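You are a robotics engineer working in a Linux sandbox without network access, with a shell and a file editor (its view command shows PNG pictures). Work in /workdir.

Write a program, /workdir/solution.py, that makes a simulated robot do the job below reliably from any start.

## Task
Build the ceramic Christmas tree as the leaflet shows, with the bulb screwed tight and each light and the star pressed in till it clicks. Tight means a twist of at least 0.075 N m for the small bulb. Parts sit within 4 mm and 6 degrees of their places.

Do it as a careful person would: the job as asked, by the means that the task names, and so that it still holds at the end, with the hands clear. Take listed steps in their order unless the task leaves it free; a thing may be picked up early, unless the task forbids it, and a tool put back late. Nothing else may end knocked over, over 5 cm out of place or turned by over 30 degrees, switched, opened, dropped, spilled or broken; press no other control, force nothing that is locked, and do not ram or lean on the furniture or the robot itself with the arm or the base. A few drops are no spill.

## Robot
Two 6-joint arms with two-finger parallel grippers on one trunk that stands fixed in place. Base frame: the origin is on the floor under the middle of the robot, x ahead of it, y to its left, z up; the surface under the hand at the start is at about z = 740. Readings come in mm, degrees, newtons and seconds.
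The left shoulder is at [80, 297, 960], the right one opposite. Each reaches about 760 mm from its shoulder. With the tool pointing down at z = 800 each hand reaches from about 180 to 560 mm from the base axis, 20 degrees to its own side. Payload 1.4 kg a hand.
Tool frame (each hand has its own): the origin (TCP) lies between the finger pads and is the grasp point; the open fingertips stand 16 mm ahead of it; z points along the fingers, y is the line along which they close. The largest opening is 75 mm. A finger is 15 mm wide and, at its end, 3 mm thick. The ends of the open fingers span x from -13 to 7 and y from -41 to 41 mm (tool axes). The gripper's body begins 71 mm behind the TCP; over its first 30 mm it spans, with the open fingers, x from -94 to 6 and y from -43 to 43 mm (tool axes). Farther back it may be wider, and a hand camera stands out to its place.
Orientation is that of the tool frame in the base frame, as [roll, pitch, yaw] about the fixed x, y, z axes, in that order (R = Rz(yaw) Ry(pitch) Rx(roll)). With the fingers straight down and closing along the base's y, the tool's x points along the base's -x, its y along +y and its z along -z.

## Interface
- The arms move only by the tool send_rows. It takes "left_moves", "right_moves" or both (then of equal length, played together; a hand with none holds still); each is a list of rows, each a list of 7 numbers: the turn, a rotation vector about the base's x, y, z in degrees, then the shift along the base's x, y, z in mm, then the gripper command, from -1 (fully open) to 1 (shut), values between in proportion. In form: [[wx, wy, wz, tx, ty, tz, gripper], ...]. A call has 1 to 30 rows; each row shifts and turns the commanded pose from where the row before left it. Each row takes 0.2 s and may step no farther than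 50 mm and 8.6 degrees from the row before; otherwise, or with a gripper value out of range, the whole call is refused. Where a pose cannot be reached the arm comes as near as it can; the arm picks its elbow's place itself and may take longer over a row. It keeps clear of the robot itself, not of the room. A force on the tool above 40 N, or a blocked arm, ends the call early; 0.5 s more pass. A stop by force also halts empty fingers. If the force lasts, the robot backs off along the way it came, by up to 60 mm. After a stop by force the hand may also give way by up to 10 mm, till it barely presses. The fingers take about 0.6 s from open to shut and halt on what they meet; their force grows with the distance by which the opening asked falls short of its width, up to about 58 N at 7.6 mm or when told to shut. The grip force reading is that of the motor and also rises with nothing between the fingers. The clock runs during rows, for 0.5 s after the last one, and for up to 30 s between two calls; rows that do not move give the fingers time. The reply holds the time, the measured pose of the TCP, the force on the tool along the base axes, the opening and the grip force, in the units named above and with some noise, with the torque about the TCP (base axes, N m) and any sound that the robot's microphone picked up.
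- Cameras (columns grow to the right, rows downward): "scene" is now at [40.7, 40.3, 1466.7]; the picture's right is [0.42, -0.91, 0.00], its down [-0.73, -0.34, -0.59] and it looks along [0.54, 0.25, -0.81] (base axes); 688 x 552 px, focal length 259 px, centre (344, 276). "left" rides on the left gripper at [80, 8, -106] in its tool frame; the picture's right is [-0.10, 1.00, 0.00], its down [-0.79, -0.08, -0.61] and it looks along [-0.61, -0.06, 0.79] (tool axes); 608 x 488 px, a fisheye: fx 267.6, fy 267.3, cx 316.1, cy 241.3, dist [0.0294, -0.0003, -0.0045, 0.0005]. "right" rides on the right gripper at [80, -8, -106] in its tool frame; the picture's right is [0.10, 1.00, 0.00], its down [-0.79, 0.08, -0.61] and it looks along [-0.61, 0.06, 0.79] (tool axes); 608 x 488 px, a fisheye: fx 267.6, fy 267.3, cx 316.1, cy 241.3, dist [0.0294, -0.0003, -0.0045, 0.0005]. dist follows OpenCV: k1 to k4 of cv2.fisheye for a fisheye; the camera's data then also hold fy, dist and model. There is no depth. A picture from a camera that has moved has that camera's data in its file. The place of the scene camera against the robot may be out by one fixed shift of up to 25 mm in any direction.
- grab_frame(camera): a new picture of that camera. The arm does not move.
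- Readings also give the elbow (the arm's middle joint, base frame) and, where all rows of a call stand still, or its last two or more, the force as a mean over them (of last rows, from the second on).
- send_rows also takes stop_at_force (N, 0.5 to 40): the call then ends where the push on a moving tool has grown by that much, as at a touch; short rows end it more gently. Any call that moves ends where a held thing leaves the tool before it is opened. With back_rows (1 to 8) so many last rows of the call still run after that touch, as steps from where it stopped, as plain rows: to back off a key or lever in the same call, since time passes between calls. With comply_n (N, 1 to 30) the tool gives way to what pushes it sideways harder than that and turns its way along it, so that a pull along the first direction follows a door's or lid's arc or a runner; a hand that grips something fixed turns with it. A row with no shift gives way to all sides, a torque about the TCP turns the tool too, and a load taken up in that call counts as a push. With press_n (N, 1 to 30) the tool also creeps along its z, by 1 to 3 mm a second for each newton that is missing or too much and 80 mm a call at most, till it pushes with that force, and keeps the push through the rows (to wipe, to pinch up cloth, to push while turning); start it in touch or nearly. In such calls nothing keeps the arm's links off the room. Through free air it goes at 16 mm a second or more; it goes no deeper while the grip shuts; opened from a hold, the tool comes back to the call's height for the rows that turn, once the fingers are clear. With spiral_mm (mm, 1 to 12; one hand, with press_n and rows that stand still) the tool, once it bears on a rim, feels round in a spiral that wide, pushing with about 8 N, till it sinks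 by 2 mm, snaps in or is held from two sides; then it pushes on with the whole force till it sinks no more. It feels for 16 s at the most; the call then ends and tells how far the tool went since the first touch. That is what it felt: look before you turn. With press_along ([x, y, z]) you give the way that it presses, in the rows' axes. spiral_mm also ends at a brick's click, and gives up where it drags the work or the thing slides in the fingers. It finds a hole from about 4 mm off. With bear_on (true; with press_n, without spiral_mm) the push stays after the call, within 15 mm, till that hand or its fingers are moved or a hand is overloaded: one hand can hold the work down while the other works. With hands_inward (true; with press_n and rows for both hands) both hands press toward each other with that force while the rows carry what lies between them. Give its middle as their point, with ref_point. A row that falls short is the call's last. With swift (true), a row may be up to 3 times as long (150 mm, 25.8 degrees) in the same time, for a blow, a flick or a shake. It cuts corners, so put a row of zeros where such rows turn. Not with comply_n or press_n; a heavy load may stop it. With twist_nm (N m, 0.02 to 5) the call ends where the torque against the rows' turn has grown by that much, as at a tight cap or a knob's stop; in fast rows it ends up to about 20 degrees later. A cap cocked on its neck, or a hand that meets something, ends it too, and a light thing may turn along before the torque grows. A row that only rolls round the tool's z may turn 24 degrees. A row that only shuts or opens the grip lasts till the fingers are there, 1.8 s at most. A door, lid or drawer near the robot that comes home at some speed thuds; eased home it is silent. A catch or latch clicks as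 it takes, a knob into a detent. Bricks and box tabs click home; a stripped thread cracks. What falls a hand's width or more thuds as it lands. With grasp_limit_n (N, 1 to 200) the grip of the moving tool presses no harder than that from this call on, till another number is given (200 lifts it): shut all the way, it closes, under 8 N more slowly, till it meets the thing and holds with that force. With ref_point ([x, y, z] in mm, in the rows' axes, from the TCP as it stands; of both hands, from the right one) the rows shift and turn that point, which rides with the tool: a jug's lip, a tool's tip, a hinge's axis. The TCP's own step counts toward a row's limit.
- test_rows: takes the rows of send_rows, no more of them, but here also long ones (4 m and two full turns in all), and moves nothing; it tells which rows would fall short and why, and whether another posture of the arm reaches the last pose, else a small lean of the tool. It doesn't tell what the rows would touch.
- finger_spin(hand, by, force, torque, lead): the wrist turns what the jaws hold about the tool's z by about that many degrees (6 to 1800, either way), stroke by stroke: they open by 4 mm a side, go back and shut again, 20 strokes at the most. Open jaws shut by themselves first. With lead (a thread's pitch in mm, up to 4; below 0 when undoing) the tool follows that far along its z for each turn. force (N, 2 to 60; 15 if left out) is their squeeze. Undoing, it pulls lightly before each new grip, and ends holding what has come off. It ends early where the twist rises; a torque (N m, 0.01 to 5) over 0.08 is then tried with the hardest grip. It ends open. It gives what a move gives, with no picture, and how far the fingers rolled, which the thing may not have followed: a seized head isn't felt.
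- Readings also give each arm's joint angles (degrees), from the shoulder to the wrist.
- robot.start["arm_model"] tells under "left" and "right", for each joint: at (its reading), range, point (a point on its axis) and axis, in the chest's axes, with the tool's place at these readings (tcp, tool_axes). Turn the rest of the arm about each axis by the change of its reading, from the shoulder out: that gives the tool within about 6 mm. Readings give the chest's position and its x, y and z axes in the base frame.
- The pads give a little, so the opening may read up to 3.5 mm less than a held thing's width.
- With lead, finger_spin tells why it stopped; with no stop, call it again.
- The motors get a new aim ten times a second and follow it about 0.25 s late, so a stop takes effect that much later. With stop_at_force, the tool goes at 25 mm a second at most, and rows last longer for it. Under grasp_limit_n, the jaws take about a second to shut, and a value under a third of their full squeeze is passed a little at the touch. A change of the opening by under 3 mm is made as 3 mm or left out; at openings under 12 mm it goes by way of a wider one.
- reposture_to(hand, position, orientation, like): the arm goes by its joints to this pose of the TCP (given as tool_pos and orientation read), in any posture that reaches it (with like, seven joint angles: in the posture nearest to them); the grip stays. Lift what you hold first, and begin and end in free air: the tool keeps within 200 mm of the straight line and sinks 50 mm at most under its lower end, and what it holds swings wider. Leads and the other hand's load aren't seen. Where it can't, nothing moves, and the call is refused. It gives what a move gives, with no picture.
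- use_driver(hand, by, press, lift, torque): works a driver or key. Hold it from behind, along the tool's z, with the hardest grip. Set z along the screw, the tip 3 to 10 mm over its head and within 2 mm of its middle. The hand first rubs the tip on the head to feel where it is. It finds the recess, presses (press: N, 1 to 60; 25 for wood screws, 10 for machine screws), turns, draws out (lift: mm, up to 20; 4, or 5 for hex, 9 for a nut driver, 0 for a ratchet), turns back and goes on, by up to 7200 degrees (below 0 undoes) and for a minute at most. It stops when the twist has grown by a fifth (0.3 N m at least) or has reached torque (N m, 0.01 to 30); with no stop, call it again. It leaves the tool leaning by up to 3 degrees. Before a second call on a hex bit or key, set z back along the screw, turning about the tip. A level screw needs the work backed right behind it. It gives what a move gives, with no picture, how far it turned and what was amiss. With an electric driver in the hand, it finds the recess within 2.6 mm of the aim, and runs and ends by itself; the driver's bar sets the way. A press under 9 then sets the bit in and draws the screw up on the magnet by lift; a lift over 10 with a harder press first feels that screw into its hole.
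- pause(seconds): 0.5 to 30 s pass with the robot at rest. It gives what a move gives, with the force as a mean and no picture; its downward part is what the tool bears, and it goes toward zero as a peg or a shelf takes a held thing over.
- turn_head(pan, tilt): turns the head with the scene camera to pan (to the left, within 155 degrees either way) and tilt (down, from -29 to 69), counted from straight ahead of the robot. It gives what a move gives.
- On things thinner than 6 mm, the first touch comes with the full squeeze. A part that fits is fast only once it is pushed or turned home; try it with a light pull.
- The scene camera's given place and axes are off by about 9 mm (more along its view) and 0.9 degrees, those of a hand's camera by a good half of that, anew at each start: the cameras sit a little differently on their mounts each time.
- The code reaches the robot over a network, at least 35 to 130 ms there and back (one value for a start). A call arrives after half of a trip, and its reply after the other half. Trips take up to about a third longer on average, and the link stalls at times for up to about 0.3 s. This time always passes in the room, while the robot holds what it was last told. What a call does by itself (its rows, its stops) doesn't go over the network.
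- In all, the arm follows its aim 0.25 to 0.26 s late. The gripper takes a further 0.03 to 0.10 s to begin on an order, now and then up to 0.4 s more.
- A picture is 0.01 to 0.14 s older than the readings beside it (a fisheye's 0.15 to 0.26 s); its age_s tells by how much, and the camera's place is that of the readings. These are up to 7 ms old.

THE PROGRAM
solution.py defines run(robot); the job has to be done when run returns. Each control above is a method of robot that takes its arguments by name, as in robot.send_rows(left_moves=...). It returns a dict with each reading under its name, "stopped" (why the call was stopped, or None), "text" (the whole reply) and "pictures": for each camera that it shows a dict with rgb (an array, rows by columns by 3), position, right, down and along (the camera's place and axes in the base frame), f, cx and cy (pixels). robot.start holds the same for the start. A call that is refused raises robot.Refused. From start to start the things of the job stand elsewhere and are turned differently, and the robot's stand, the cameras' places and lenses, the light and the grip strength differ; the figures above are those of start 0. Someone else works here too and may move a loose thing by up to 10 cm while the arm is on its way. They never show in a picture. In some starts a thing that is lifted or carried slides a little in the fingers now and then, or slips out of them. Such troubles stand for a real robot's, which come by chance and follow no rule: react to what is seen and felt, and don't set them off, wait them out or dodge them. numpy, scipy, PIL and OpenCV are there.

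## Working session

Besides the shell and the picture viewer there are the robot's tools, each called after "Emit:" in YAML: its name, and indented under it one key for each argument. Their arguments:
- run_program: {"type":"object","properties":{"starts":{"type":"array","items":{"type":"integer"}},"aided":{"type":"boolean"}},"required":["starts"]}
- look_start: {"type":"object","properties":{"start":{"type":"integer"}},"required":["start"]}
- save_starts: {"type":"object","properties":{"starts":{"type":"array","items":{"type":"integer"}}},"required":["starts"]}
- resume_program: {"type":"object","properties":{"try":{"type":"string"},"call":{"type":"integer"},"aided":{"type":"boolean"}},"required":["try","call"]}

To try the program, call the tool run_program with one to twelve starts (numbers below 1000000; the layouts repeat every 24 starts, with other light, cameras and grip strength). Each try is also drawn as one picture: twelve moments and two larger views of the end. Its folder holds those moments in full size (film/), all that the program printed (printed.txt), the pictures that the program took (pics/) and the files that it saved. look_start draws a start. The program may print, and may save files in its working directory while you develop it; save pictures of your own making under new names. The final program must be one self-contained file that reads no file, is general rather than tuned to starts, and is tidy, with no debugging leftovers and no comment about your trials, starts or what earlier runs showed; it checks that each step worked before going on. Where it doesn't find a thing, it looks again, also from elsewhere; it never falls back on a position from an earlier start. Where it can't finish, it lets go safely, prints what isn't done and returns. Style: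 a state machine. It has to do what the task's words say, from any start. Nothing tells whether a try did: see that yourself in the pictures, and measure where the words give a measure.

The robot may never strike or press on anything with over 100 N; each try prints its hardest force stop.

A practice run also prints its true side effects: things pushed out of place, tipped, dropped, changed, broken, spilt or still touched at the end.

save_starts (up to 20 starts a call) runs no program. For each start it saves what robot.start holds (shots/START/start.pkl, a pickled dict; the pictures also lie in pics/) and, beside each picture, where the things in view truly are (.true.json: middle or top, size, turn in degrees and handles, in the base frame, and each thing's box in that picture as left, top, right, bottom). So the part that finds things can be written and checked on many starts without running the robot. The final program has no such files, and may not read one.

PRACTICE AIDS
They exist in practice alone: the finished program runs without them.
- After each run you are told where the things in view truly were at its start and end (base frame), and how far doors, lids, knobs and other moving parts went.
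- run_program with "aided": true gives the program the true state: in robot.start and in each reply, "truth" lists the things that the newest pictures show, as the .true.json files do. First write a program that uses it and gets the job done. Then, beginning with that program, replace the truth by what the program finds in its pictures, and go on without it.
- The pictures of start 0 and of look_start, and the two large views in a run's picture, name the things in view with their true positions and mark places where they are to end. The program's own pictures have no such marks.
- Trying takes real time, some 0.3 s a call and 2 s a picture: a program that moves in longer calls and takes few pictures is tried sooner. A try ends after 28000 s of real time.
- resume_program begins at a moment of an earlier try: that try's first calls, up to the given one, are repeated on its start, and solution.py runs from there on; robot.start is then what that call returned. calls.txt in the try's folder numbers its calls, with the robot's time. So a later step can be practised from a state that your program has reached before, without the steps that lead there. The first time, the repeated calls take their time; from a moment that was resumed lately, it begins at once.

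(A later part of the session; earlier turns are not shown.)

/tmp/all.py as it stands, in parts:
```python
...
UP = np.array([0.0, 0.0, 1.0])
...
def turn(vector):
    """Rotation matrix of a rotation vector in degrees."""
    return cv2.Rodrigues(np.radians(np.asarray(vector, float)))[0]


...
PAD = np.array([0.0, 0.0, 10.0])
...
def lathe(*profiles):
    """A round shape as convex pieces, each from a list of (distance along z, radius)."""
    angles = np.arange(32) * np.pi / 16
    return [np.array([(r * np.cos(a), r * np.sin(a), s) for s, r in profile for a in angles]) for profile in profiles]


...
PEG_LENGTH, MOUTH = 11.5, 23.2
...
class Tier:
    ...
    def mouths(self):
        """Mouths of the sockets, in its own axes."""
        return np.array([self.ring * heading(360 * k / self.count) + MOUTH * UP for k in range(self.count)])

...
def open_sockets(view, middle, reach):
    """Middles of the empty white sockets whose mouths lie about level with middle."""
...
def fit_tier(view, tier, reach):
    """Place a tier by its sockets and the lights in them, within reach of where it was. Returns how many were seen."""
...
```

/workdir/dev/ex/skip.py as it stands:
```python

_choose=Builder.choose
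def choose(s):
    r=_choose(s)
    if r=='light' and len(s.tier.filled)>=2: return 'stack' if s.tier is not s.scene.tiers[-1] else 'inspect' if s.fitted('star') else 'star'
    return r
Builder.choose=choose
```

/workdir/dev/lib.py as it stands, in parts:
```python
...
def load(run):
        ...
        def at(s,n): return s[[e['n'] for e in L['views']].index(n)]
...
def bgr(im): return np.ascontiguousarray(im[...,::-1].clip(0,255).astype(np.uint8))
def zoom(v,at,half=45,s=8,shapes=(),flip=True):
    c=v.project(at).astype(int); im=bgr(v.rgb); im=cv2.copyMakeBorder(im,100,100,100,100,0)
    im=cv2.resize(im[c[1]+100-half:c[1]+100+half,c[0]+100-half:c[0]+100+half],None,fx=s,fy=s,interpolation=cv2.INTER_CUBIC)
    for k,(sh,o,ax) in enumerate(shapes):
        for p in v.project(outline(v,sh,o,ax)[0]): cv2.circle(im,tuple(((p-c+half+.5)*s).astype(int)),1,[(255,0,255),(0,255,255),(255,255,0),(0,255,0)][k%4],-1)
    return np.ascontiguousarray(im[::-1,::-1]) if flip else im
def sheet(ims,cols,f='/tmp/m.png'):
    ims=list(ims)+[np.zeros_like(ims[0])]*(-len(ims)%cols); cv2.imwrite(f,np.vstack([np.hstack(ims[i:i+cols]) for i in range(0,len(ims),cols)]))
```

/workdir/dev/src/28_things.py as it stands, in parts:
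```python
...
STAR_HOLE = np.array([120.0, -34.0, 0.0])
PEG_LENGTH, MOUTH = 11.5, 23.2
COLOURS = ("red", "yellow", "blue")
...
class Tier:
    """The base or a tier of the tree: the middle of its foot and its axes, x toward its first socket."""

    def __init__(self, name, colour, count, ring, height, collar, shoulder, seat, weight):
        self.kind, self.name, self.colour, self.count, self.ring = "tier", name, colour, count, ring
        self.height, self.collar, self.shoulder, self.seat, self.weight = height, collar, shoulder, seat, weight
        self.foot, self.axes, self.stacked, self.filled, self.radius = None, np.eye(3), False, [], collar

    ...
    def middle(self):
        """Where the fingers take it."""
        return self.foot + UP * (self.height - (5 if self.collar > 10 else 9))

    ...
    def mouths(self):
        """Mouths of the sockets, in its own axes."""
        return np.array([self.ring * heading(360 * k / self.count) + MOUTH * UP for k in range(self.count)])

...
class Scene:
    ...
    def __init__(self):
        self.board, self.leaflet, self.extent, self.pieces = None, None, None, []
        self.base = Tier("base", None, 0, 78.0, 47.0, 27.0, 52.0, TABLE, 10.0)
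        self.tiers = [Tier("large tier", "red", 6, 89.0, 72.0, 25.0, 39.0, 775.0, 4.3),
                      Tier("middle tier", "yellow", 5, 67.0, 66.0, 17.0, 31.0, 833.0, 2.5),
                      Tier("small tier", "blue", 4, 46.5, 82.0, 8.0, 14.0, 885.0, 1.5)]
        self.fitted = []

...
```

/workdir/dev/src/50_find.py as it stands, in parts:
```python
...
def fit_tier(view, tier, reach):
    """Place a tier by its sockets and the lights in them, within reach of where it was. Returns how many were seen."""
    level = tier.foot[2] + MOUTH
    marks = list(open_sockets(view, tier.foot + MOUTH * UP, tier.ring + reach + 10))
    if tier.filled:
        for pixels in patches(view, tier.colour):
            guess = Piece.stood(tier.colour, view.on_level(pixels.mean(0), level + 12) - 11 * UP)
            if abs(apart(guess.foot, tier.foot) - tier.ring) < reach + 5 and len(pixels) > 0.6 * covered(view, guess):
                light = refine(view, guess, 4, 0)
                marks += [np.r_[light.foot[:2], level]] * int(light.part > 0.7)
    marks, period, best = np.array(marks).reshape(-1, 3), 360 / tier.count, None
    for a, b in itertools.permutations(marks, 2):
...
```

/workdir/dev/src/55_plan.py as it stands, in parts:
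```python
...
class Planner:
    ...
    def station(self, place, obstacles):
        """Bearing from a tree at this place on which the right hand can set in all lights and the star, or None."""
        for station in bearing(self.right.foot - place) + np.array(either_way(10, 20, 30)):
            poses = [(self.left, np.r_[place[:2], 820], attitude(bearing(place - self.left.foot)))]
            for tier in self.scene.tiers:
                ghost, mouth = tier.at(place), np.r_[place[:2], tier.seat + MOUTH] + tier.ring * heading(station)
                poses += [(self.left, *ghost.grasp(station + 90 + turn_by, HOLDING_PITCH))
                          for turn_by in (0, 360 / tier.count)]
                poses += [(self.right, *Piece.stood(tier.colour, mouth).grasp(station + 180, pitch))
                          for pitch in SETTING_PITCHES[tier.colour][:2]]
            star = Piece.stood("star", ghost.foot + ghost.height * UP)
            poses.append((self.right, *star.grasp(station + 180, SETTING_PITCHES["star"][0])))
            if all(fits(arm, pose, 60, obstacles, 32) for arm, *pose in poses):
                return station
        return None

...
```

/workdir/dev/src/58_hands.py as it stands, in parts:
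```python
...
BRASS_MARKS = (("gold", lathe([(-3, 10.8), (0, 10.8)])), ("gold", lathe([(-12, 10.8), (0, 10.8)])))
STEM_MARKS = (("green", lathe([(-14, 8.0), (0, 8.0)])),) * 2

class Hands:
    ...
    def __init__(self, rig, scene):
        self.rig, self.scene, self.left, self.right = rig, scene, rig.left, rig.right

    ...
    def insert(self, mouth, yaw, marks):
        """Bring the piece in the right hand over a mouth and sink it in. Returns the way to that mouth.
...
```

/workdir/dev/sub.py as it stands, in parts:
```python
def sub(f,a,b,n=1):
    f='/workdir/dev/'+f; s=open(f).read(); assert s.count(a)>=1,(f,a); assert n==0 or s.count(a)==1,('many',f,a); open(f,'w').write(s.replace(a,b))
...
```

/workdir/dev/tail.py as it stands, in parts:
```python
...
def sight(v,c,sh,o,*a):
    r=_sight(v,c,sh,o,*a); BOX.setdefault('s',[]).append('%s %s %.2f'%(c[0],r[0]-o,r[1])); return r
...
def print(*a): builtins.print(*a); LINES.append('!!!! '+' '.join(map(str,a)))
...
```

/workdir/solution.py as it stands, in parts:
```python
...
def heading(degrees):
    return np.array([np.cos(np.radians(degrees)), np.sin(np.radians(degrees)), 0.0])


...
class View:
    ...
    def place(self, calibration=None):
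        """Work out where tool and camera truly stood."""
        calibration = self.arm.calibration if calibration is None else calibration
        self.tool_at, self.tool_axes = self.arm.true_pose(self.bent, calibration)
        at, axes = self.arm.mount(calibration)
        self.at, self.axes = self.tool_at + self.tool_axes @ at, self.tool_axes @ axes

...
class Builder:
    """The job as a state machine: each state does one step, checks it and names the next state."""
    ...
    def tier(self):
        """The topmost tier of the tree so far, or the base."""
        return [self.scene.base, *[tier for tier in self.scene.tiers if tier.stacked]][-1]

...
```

View /workdir/start0/pics/000_scene.png

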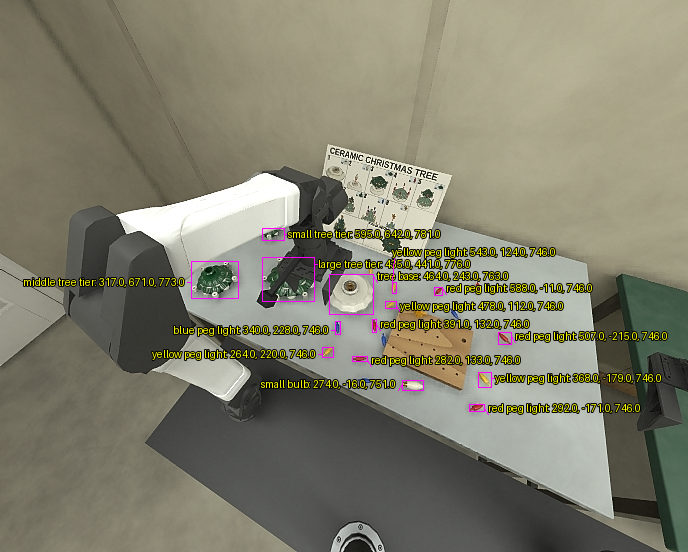

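View /workdir/runs/038_start0/film.png

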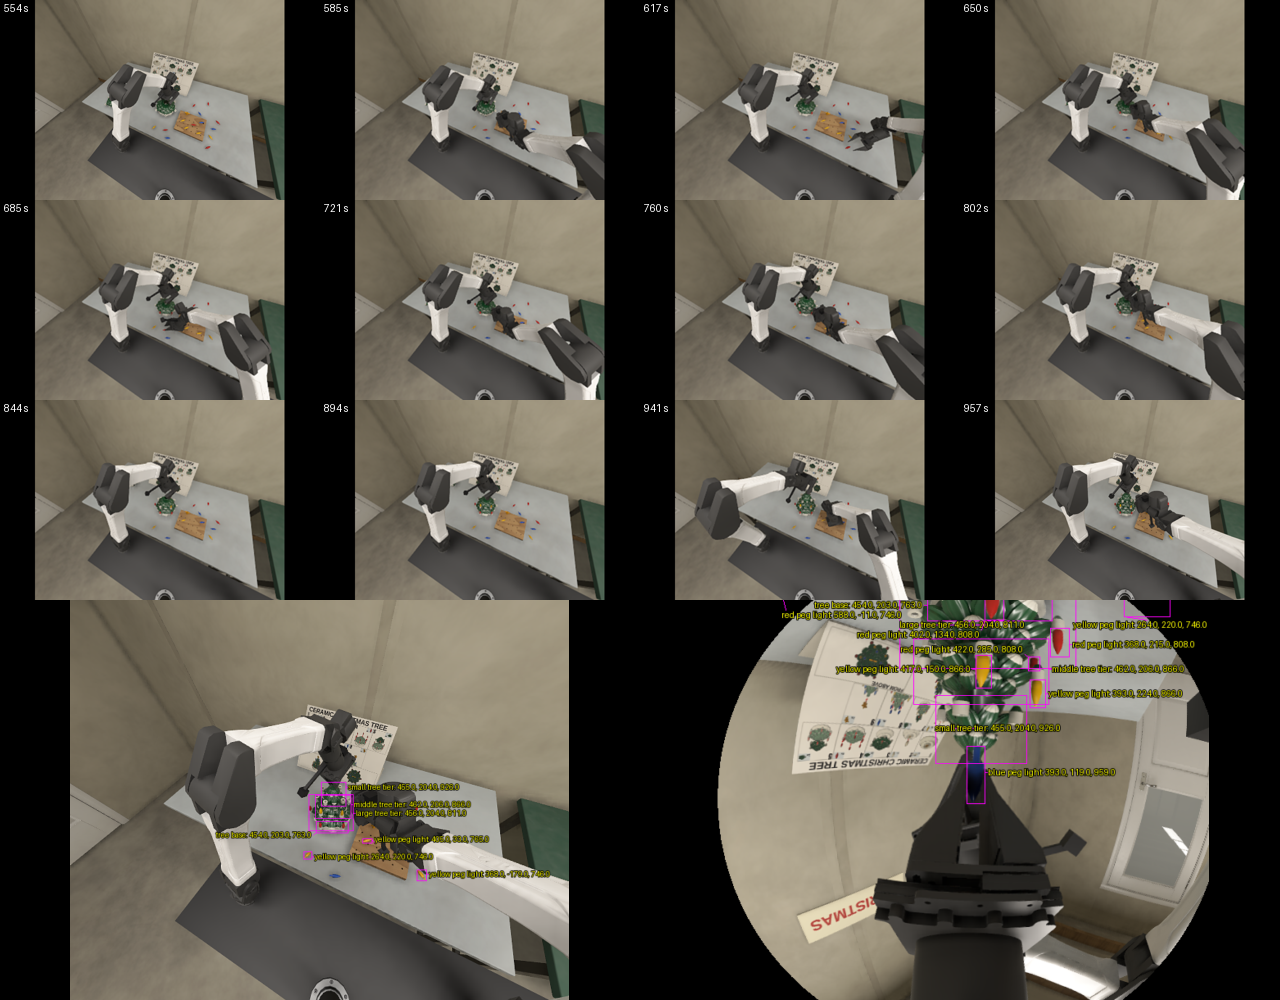

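```bash
cd /workdir; cat runs/038_start0/log.txt | cut -c1-230 | head -90; ls runs/038_start0/pics | tail -20; ls pics | head
```

```text
 340 == choose t 733.1 real 0
 340 == stack t 733.1 real 0
 341   jaws l 75 -> 74.9 (0 N) F [-0.1 -0.3 -0.3]
 343   again large tier True [469.2 195.5 841.3] d [ 0.4 -0.7  0.4] yaw 171.2 -0.1 [([455.0, 203.0, 811.0], -8.0, 0, [775.0, 847.0])]
 343  take middle tier [343.1 664.6 800.9] left 52 20 75
 345   again middle tier True [341.4 664.7 801.5] d [-1.7  0.1  0.6] yaw 5.9 0.1 [([317.0, 671.0, 773.0], 151.0, 0, [740.0, 806.0])]
 346   descend l at [339.3 662.  810.9] err [0.2 0.2 0.2] F [-0.1 -0.3  0.7]
 347   jaws l 0 -> 32.9 (57 N) F [-1.1 -1.7  5.1]
 348   lift l gap 32.9 F [-0.2  0.8 -4. ]
 351   descend l at [468.7 195.8 922. ] err [-0.7  0.9  0.8] F [-0.2  0.  -1.8]
 352   descend l at [468.7 195.8 904. ] err [-0.3  0.8  0.2] F [ 0.9  0.2 -2.1]
 353   drive l [0. 0. 0.] 1 at [471.1 195.7 894.5] F [ 1.6 -1.4 -1.9] [([455.0, 209.0, 866.0], 80.0, 0, [833.0, 900.0])]
 354   drive l [0. 0. 0.] 3 at [470.7 196.4 894.2] F [ 0.6 -0.9 -0.3] [([455.0, 209.0, 866.0], 80.0, 0, [833.0, 900.0])]
 355   drive l [0. 0. 0.] 0 at [470.8 196.1 894.4] F [ 0.1  0.7 -1. ] [([455.0, 209.0, 866.0], 80.0, 0, [833.0, 900.0])]
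 355   stand [469.2 195.5 832.3] high -0.3
 356   jaws l 75 -> 74.9 (0 N) F [-1.6 -0.7 -0.1]
 357 == choose t 766.0 real 61
 357 == light t 766.0 real 61
 357  take yellow light [364.2 -96.  764.2] right 124 -35 28.7
 358   jaws r 50 -> 50.4 (0 N) F [-0.9 -0.3 -1.4]
 360   again yellow light True [ 363.6 -103.1  764.2] d [-0.6 -7.1  0. ] yaw 123.0 -0.8 [([355.0, -96.0, 765.0], 35.0, 90, [759.0, 771.0])]
 361   jaws r 28.7 -> 28.3 (0 N) F [-1.3 -1.8  0.2]
 362   descend r at [358.6 -95.4 775.1] err [-0.2 -1.   1.2] F [-1.1 -0.2  3.4]
 363   jaws r 0 -> 10.6 (58 N) F [-1.1  1.1  3.1]
 364   lift r gap 10.6 F [ 0.5  1.3 -1.1]
 365  take middle tier [469.2 195.5 893.3] left -47 25 69.0
 367   again middle tier True [468.4 195.3 892.6] d [-0.9 -0.2 -0.7] yaw -65.0 0.5 [([455.0, 209.0, 866.0], 80.0, 0, [833.0, 899.0])]
 368   jaws l 69 -> 69.1 (0 N) F [2.3 0.2 0.5]
 369   descend l at [465.5 198.4 901.7] err [-0.2  0.1 -0.8] F [-0.3  0.7  0.2]
 370   jaws l 0 -> 32.9 (58 N) F [1.1 0.8 8.9]
 372   drive l [0. 0. 0.] 9 at [469.3 195.6 894.7] F [ 1.9 -1.4  7.8] [([454.0, 210.0, 866.0], 91.0, 0, [833.0, 899.0])]
 373   drive l [0. 0. 0.] 20 at [467.8 197.  892.3] F [-0.3 -1.4 20.2] [([454.0, 210.0, 866.0], 91.0, 0, [833.0, 899.0])]
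 376   offset miss [  1.3  -4.4 -12.8] mouth [429.6 141.4 855.9]  w [ 4.2 -2.5  1. ] 0.94 | d [ 3.7 -0.1  1.6] 1.00 | y [-0.7 -0.4 -3.9] 0.86 | y [-0.1 -0.6  0.9] 0.67
 377   descend r at [422.5 132.  890.4] err [ 0.9  0.3 -0.4] F [-0.4 -0.5  0.7]
 379   offset miss [-0.4  0.3 -4. ] mouth [429.8 141.3 855.9]  w [ 0.1 -0.1  0.1] 0.95 | d [ 0.2  0.7 -0.8] 1.00 | y [-0.1  0.2  0.6] 0.83 | y [ 0.3 -0.7  1.1] 0.59
 380   descend r at [422.4 131.3 890. ] err [-0.1  0.9 -0.1] F [0.4 0.  1. ]
 382   offset miss [ 0.5  0.1 -4.4] mouth [429.8 141.3 855.9]  w [ 0. -0.  0.] 0.95 | d [-0.2  0.4 -0.6] 1.00 | y [ 0.6 -0.3  0.4] 0.73 | y [ 0.1 -0.8  1.1] 0.61
 383   drive r [  0.    0.2 -10.4] 3 at [429.5 140.2 849.4] F [-1.1  0.2  3.7] [([415.0, 149.0, 872.0], -157.0, 3, [852.0, 893.0])]
 384   depth 5.6 ['w [0.  0.2 1.1] 0.89']
 385    TEXT heard: snap
 385   drive r [  0.2   0.4 -14.4] 16 at [426.4 136.8 837.1] F [ 0.9  2.2 14.6] [([415.0, 149.0, 866.0], -157.0, 3, [845.0, 886.0])]
 386   drive r [  0.2   0.4 -14.4] 0 at [429.7 141.2 844.5] F [-2.2 -2.7  5.6] [([415.0, 149.0, 866.0], -157.0, 3, [845.0, 886.0])]
 387   jaws r 26 -> 25.7 (0 N) F [ 0.5  0.7 -0.4]
 389   drive l [0. 0. 0.] 0 at [470.7 195.3 895.7] F [-1.2  0.  -2.3] [([454.0, 210.0, 866.0], 91.0, 0, [833.0, 899.0])]
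 390   jaws l 69 -> 68.6 (0 N) F [ 0.  -0.7  0. ]
 391 == choose t 816.9 real 229
 391 == light t 816.9 real 229
 391  take yellow light [365.8  -6.  764.2] right 134 -35 28.7
 392   jaws r 50 -> 49.7 (0 N) F [-0.1  0.  -1.3]
 394   again yellow light True [367.4 -14.6 764.2] d [ 1.6 -8.6  0. ] yaw 134.6 0.8 [([357.0, -7.0, 765.0], -134.0, 90, [758.0, 772.0])]
 395   jaws r 28.7 -> 28.6 (0 N) F [-0.6 -2.   1.1]
 396   descend r at [361.   -8.1 775.1] err [-0.2 -0.4  0.9] F [-1.6 -0.5  3.2]
 397   jaws r 0 -> 10.6 (58 N) F [-1.4 -1.5  2.5]
 398   lift r gap 10.6 F [-0.5  0.  -0.7]
 400  take middle tier [468.4 195.3 892.6] left 32 25 69.0
 404   again middle tier True [468.5 197.1 892.1] d [ 0.1  1.7 -0.6] yaw -54.1 3.7 [([454.0, 210.0, 866.0], 91.0, 0, [833.0, 899.0])]
 405   descend l at [464.9 194.8 901.2] err [-0.1 -0.1  0.1] F [-0.2 -0.7  1. ]
 406   jaws l 0 -> 32.4 (57 N) F [-3.9 -2.5 11.4]
 408   drive l [0. 0. 0.] 9 at [461.6 204.1 893.7] F [ 1.  -0.2 10.2] [([463.0, 205.0, 866.0], 18.0, 0, [833.0, 899.0])]
 409   drive l [0. 0. 0.] 20 at [460.5 206.2 892.3] F [-0.3 -1.1 17.5] [([463.0, 205.0, 866.0], 18.0, 0, [833.0, 899.0])]
 412   offset miss [  0.8  -2.4 -14.4] mouth [431.1 142.3 856.3]  w [ 3.3 -1.4  2. ] 0.97 | d [ 4.1 -0.5  2.4] 1.00 | y [-1.  -0.1 -3.5] 0.96 | y [-0.7 -1.3  1.6] 0.63
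 413   descend r at [424.7 133.6 891.3] err [0.7 0.7 0.5] F [-0.5  0.1  1.5]
 415   offset miss [-0.  -0.7 -5.4] mouth [432.4 141.4 856. ]  w [ 1.3 -0.9 -0.3] 0.97 | d [1.  0.3 0.1] 1.00 | y [ 0.8 -0.3  0.7] 0.86 | y [-1.  -0.8  0.6] 0.65
 416   descend r at [425.3 133.1 890.4] err [-0.5  0.1 -0.1] F [0.7 0.6 0.3]
 418   offset miss [ 1.3 -0.5 -3.6] mouth [432.4 141.5 856.3]  w [-0.   0.1  0.3] 0.97 | d [-0.1  0.3 -0.4] 1.00 | y [-0.   0.1  0.1] 0.82 | y [-0.8 -1.2  1.2] 0.60
 419   drive r [ 1.   0.5 -9.6] 3 at [432.8 141.  848.9] F [-1.9 -0.9  5. ] [([418.0, 149.0, 872.0], -159.0, 3, [852.0, 892.0])]
 420   depth 4.3 ['w [-0.9  0.4 -1.2] 0.98']
 421    TEXT heard: snap
 421   drive r [  1.2   0.7 -13.6] 16 at [428.7 136.3 834.8] F [ 1.8  2.9 15.1] [([418.0, 149.0, 866.0], -159.0, 3, [845.0, 886.0])]
 422   drive r [  1.2   0.7 -13.6] 0 at [432.9 142.2 844.6] F [-1.8 -2.   2.9] [([418.0, 149.0, 866.0], -159.0, 3, [845.0, 886.0])]
 423   jaws r 26 -> 25.7 (0 N) F [-0.1  0.1  0.3]
 425   drive l [0. 0. 0.] 0 at [462.5 204.8 894.7] F [-1.8  0.4 -2.1] [([463.0, 205.0, 866.0], 18.0, 0, [833.0, 899.0])]
 426   jaws l 69 -> 68.9 (0 N) F [-0.7 -0.2 -0.9]
 427 == choose t 885.7 real 445
 427 == stack t 885.7 real 445
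 428   jaws l 75 -> 74.9 (0 N) F [-0.2  0.4 -0.9]
 432   again middle tier True [472.1 195.2 893.3] d [ 3.7 -1.8  1.2] yaw -127.1 0.2 [([463.0, 205.0, 866.0], 18.0, 0, [833.0, 899.0])]
 432  take small tier [620.3 636.3 810.4] left 31 50 75
 434   again small tier True [617.8 634.8 811.9] d [-2.5 -1.6  1.4] yaw 33.2 -0.6 [([595.0, 642.0, 781.0], -55.0, 0, [740.0, 822.0])]
 435   descend l at [611.2 630.8 818.3] err [0.1 0.3 0.4] F [ 0.1 -0.2 -0.7]
 436   jaws l 0 -> 18.7 (58 N) F [-1.1  0.   1.6]
 437   lift l gap 18.7 F [ 0.2  0.4 -3. ]
 440   descend l at [466.3 197.6 981.5] err [0.3 1.  0.2] F [ 0.1  0.6 -0.5]
 441   descend l at [466.3 197.6 963.5] err [0.5 0.9 0.5] F [ 0.  -0.8 -0.5]
 442   drive l [0. 0. 0.] 1 at [472.5 197.3 956.3] F [ 2.3 -0.6 -1.3] [([455.0, 204.0, 927.0], -104.0, 1, [884.0, 969.0])]
 443   drive l [0. 0. 0.] 3 at [472.3 198.2 955.5] F [ 1.2 -1.4  3.9] [([455.0, 205.0, 927.0], -104.0, 1, [884.0, 969.0])]
 444   drive l [0. 0. 0.] 0 at [472.6 198.  956.7] F [-1.4  0.  -1.5] [([455.0, 205.0, 927.0], -103.0, 2, [884.0, 970.0])]
 444   stand [472.1 195.2 884.3] high -0.5
 445   jaws l 75 -> 74.9 (0 N) F [-0.2 -0.8  0.3]
 446 == choose t 927.2 real 529
466_left.json
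466_left.png
468_right.json
468_right.png
469_left.json
469_left.png
471_right.json
471_right.png
472_left.json
472_left.png
474_right.json
474_right.png
487_left.json
487_left.png
489_left.json
489_left.png
505_right.json
505_right.png
513_left.json
513_left.png
```

```bash
cd /workdir/dev; cat > t.py <<'E'
from lib import *
b,V,S=load('038')
print([ (e['n'],e['arm']) for e in V.entries])
ims=[]
for n in (367,376,404,412,432,434,457):
    try: v=V.at(n)
    except Exception as e: print(n,e); continue
    im=bgr(v.rgb)[40:400,128:488]
    ims.append(cv2.resize(im,None,fx=1.3,fy=1.3,interpolation=cv2.INTER_CUBIC)[::-1,::-1])
sheet(ims,4)
E
python3 t.py
```

```text
[(344, 'left'), (346, 'left'), (361, 'right'), (368, 'left'), (376, 'right'), (377, 'left'), (379, 'right'), (380, 'left'), (382, 'right'), (383, 'left'), (385, 'right'), (395, 'right'), (405, 'left'), (412, 'right'), (413, 'left'), (415, 'right'), (416, 'left'), (418, 'right'), (419, 'left'), (421, 'right'), (433, 'left'), (435, 'left'), (451, 'right'), (458, 'left')]
367 367 is not in list
404 404 is not in list
432 432 is not in list
434 434 is not in list
457 457 is not in list
```

View /tmp/m.png

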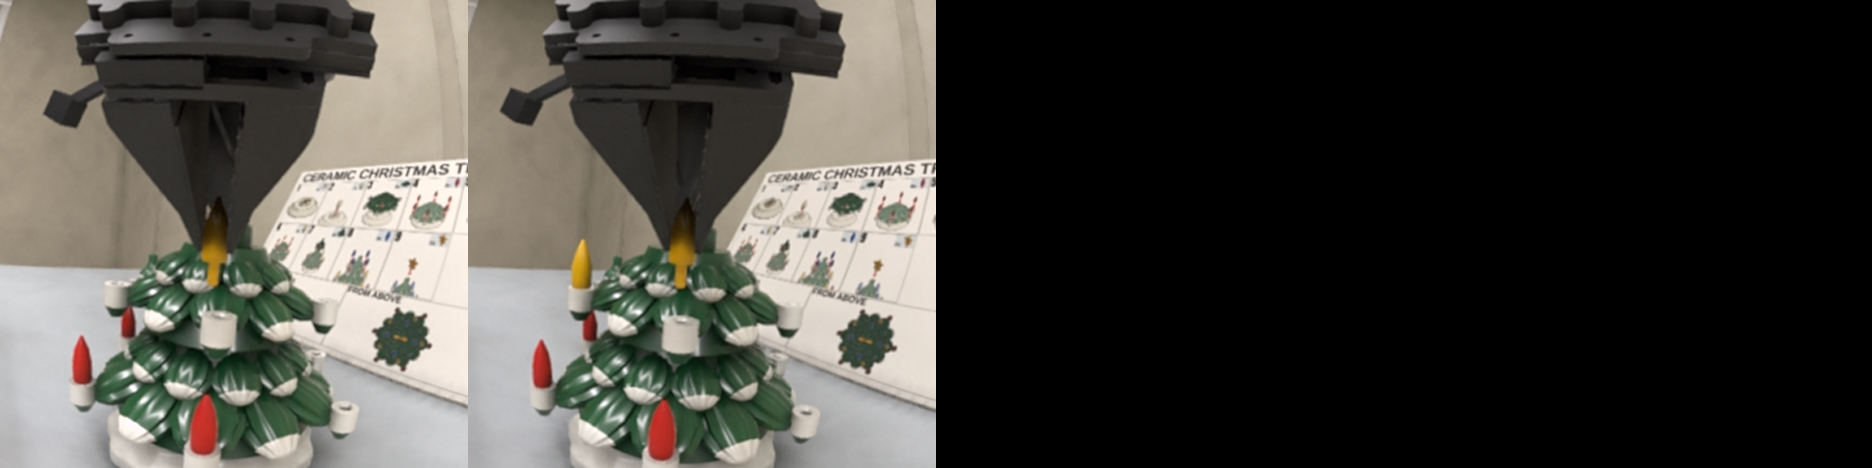

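```bash
cd /workdir/dev; cat > t.py <<'E'
from lib import *
b,V,S=load('038')
ims=[]
for n in (368,377,405,413,433,435,458):
    v=V.at(n)
    im=bgr(v.rgb)[20:340,156:476]
    ims.append(cv2.resize(im,None,fx=1.5,fy=1.5,interpolation=cv2.INTER_CUBIC)[::-1,::-1])
    print(n,v.tool_at+v.tool_axes@PAD)
sheet(ims,4)
E
python3 t.py
```

```text
368 [469.01 195.98 938.25]
377 [471.38 194.46 894.93]
405 [468.22 195.74 937.03]
413 [463.17 203.69 894.3 ]
433 [467.96 197.38 974.42]
435 [620.72 637.61 855.95]
458 [ 472.76  196.15 1001.96]
```

View /tmp/m.png

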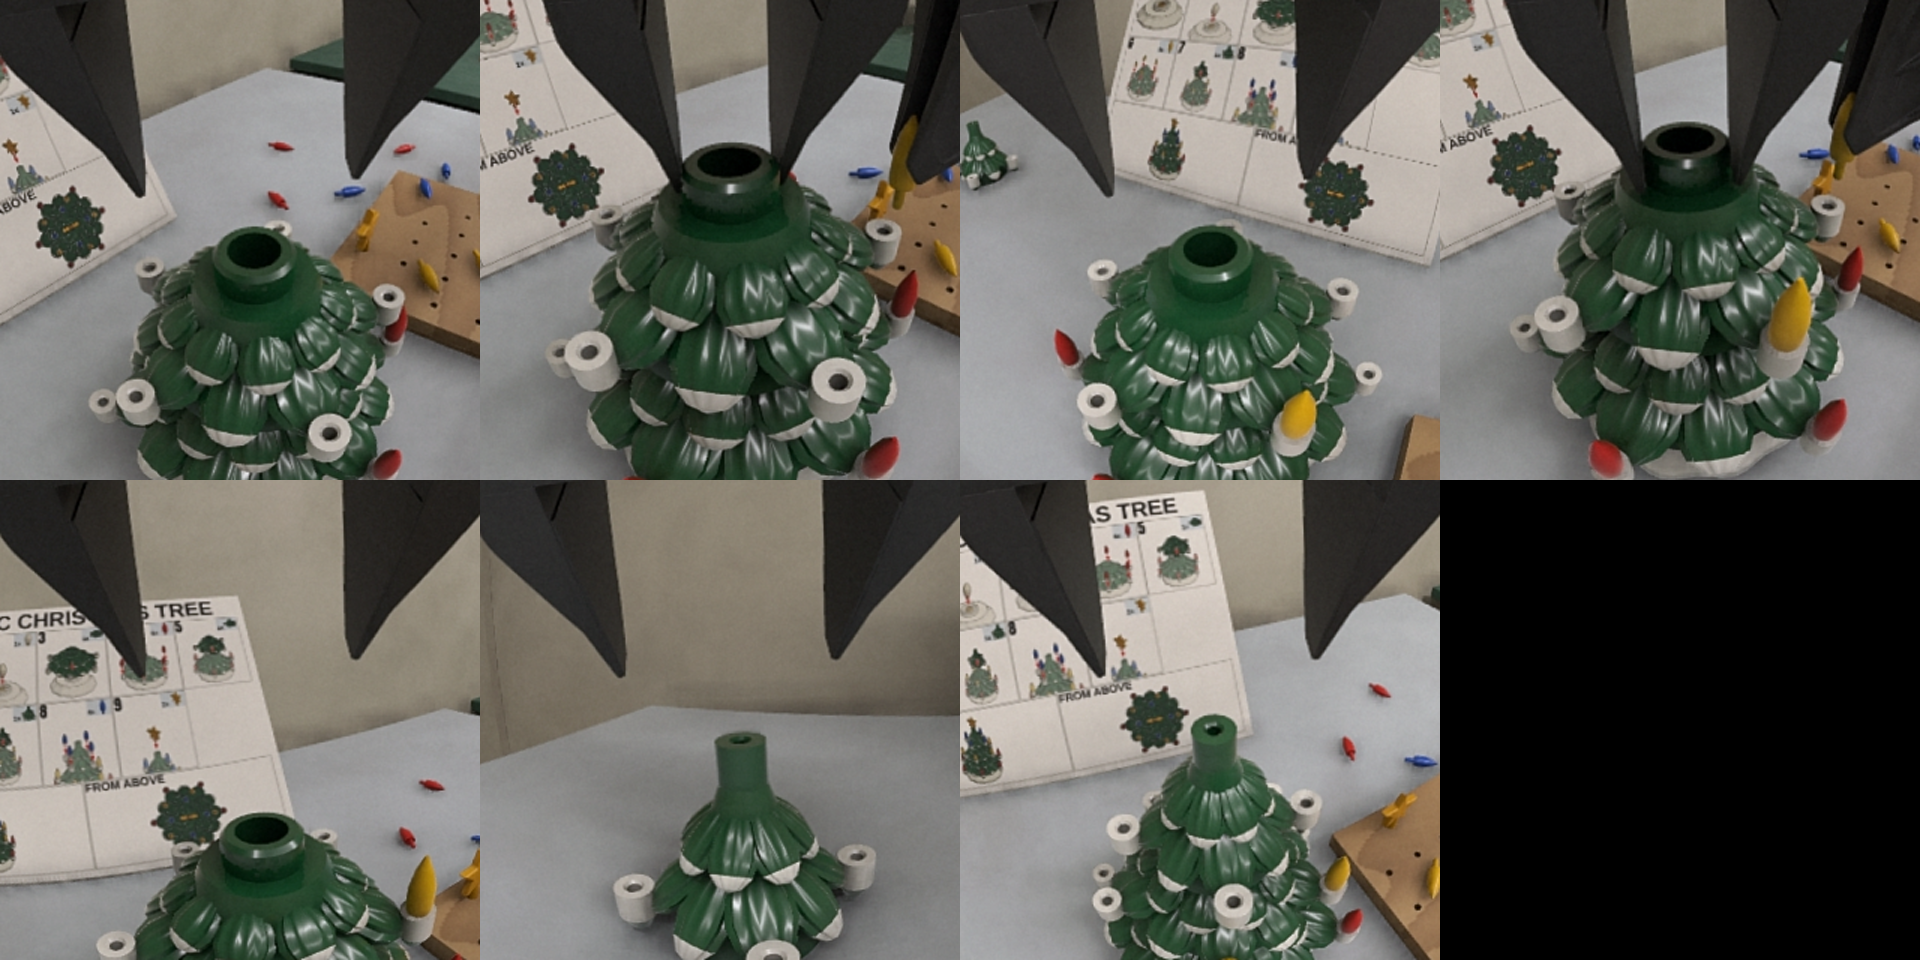

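```bash
cd /workdir/dev; cat > t.py <<'E'
from lib import *
b,V,S=load('038')
ims=[]
for n,foot in ((435,[617.8,634.8,738.9]),(458,[470.6,196.5,880.7])):
    v=V.at(n); t=copy.copy(b.scene.tiers[2]); t.foot=np.array(foot); t.stacked=n>450; t.axes=turn([0,0,33 if n<450 else -14])
    k=fit_tier(v,t,6); print(k,t.foot,t.yaw)
    print(open_sockets(v,t.foot+MOUTH*UP,70)-t.foot)
    top=t.foot+82*UP
    for r in (8,9,9.5,10,10.5):
        sh=lathe([(-18,r),(0,r)])
        p,part=sight(v,'green',sh,top,8); print(r,p-top,part)
    ims.append(zoom(v,top-15*UP,50,9,[(lathe([(-18,9.5),(0,9.5)]),top,np.eye(3)),(lathe([(0,2.6)]),top,np.eye(3))]+[(lathe([(0,7)]),t.foot+t.axes@m,np.eye(3)) for m in t.mouths()]))
sheet(ims,2)
E
python3 t.py
```

```text
3 [617.7  634.83 738.91] 33.256667463226236
[[-38.78 -25.48  23.2 ]
 [ 25.37 -38.96  23.2 ]
 [-25.53  38.75  23.2 ]]
8 [0.28 0.01 0.73] 0.7411764705882353
9 [0.32 0.03 0.88] 0.6888888888888889
9.5 [0.36 0.06 1.01] 0.6555555555555556
10 [0.42 0.04 1.15] 0.6
10.5 [0.41 0.06 1.16] 0.5
3 [470.64 196.45 880.73] -14.296399405342587
[[-44.92  11.47  23.2 ]
 [-11.53 -44.91  23.2 ]
 [ 11.34  44.93  23.2 ]
 [-24.93  61.89  23.2 ]
 [-10.2   60.37  23.2 ]]
8 [ 0.71 -0.11  0.77] 0.6438356164383562
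9 [ 1.78 -0.53  2.04] 0.7341772151898734
9.5 [ 1.53 -0.44  1.74] 0.691358024691358
10 [ 1.05 -0.28  1.19] 0.6428571428571429
10.5 [ 0.76 -0.09  0.81] 0.5287356321839081
```

View /tmp/m.png

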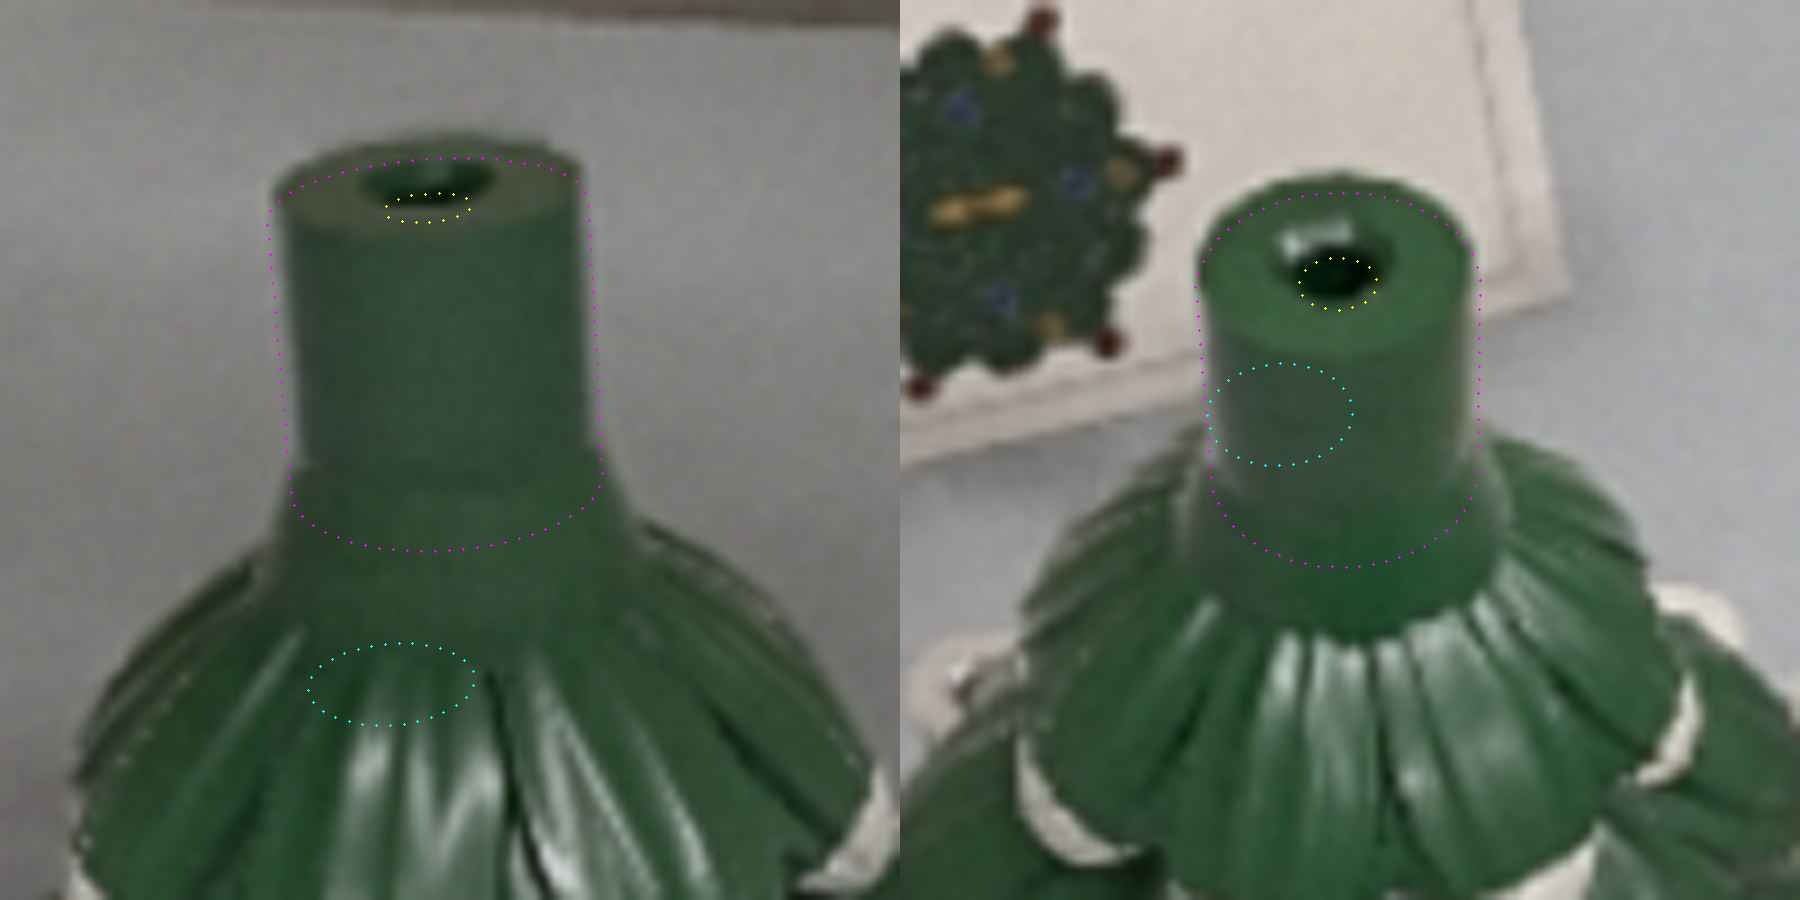

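```bash
cd /workdir/dev; grep -n "MOUTH" src/*.py; cat > /tmp/e.py <<'E'
import sys; sys.path.insert(0,'/workdir/dev')
from sub import *
f='src/28_things.py'
sub(f,'PEG_LENGTH, MOUTH = 11.5, 23.2','PEG_LENGTH = 11.5')
sub(f,'''    def __init__(self, name, colour, count, ring, height, collar, shoulder, seat, weight):
        self.kind, self.name, self.colour, self.count, self.ring = "tier", name, colour, count, ring
''','''    def __init__(self, name, colour, count, ring, mouth, height, collar, shoulder, seat, weight):
        self.kind, self.name, self.colour, self.count, self.ring, self.mouth = "tier", name, colour, count, ring, mouth
''')
sub(f,'(self.height - (5 if self.collar > 10 else 9))','(self.height - (4 if self.collar > 10 else 7))')
sub(f,'heading(360 * k / self.count) + MOUTH * UP','heading(360 * k / self.count) + self.mouth * UP')
sub(f,'Tier("base", None, 0, 78.0, 47.0','Tier("base", None, 0, 78.0, 0.0, 47.0')
sub(f,'"red", 6, 89.0, 72.0','"red", 6, 89.0, 23.2, 72.0')
sub(f,'"yellow", 5, 67.0, 66.0','"yellow", 5, 67.0, 22.7, 66.0')
sub(f,'"blue", 4, 46.5, 82.0, 8.0','"blue", 4, 46.5, 21.4, 82.0, 9.3')
f='src/50_find.py'
sub(f,'level = tier.foot[2] + MOUTH','level = tier.foot[2] + tier.mouth')
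sub(f,'tier.foot + MOUTH * UP','tier.foot + tier.mouth * UP')
sub('src/55_plan.py','''                ghost, mouth = tier.at(place), np.r_[place[:2], tier.seat + MOUTH] + tier.ring * heading(station)
''','''                ghost = tier.at(place)
                mouth = ghost.foot + tier.mouth * UP + tier.ring * heading(station)
''')
sub('src/58_hands.py','lathe([(-14, 8.0), (0, 8.0)])','lathe([(-14, 9.2), (0, 9.2)])')
E
python3 /tmp/e.py
cat > ex/fix038.py <<'E'

_run=run
_choose0=Builder.choose
def choose0(s):
    for t,m in zip([s.scene.base,*s.scene.tiers],(0,23.2,22.7,21.4)): t.mouth=m
    s.scene.tiers[2].collar=s.scene.tiers[2].radius=9.3
    return _choose0(s)
Builder.choose=choose0
_light=Builder.light
def light0(s):
    choose0(s); return _light(s)
Builder.light=light0
E
python3 resume.py 038 446; ./d.sh /tmp/res.py ex/../dev/ex/skip.py 2>/dev/null; ./d.sh /tmp/res.py dev/ex/skip.py dev/ex/fix038.py; tail -5 ../solution.py
```

```text
src/28_things.py:9:PEG_LENGTH, MOUTH = 11.5, 23.2
src/28_things.py:121:        return np.array([self.ring * heading(360 * k / self.count) + MOUTH * UP for k in range(self.count)])
src/50_find.py:181:    level = tier.foot[2] + MOUTH
src/50_find.py:182:    marks = list(open_sockets(view, tier.foot + MOUTH * UP, tier.ring + reach + 10))
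src/55_plan.py:122:                ghost, mouth = tier.at(place), np.r_[place[:2], tier.seat + MOUTH] + tier.ring * heading(station)
/workdir/runs/038_start0 446 light
Builder.choose=choose0
_light=Builder.light
def light0(s):
    choose0(s); return _light(s)
Builder.light=light0
```

Emit:
resume_program:
  try: "038_start0"
  call: 446
  aided: true

```text
start 0: the program ran to its end; ended at 1098 s after 98 calls; force stops 0; side effects: none; picture: runs/039_start0/film.png
truly, at the start (base frame, mm): tree base middle [464.0, 243.0, 763.0], turned -87.0 degrees; large tree tier middle [435.0, 441.0, 776.0], turned -180.0 degrees; middle tree tier middle [317.0, 671.0, 773.0], turned 151.0 degrees; small tree tier middle [595.0, 642.0, 781.0], turned -55.0 degrees; small bulb middle [274.0, -16.0, 751.0], turned -138.0 degrees; red peg light middle [292.0, -171.0, 746.0], turned -46.0 degrees; red peg light middle [588.0, -11.0, 746.0], turned -21.0 degrees; red peg light middle [282.0, 133.0, 746.0], turned -61.0 degrees; red peg light middle [391.0, 132.0, 746.0], turned -155.0 degrees; red peg light middle [507.0, -215.0, 746.0], turned 58.0 degrees; yellow peg light middle [264.0, 220.0, 746.0], turned -22.0 degrees; yellow peg light middle [577.0, 218.0, 746.0], turned -156.0 degrees; yellow peg light middle [478.0, 112.0, 746.0], turned 149.0 degrees; yellow peg light middle [368.0, -179.0, 746.0], turned 52.0 degrees; yellow peg light middle [543.0, 124.0, 746.0], turned -164.0 degrees; blue peg light middle [340.0, 228.0, 746.0], turned -150.0 degrees
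truly, at the end (base frame, mm): tree base middle [454.0, 203.0, 763.0], turned -89.0 degrees; large tree tier middle [455.0, 204.0, 811.0], turned -5.0 degrees; middle tree tier middle [461.0, 208.0, 866.0], turned 20.0 degrees; small tree tier middle [454.0, 205.0, 926.0], turned 141.0 degrees; red peg light middle [368.0, 213.0, 808.0], turned 168.0 degrees; red peg light middle [588.0, -11.0, 746.0], turned -21.0 degrees; red peg light middle [658.0, -122.0, 746.0], turned -170.0 degrees; red peg light middle [404.0, 133.0, 808.0], turned -129.0 degrees; red peg light middle [419.0, 284.0, 808.0], turned 36.0 degrees; red peg light middle [507.0, -215.0, 746.0], turned 58.0 degrees; yellow peg light middle [264.0, 220.0, 746.0], turned -22.0 degrees; yellow peg light middle [418.0, 151.0, 866.0], turned -160.0 degrees; yellow peg light middle [391.0, 224.0, 866.0], turned 162.0 degrees; yellow peg light middle [368.0, -179.0, 746.0], turned 52.0 degrees; yellow peg light middle [404.0, 33.0, 765.0], turned -136.0 degrees; blue peg light middle [419.0, 233.0, 918.0], turned 99.0 degrees
The tree is built.
 544 end None real 363 {'send_rows': (72, 316), 'grab_frame': (26, 43)}
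```

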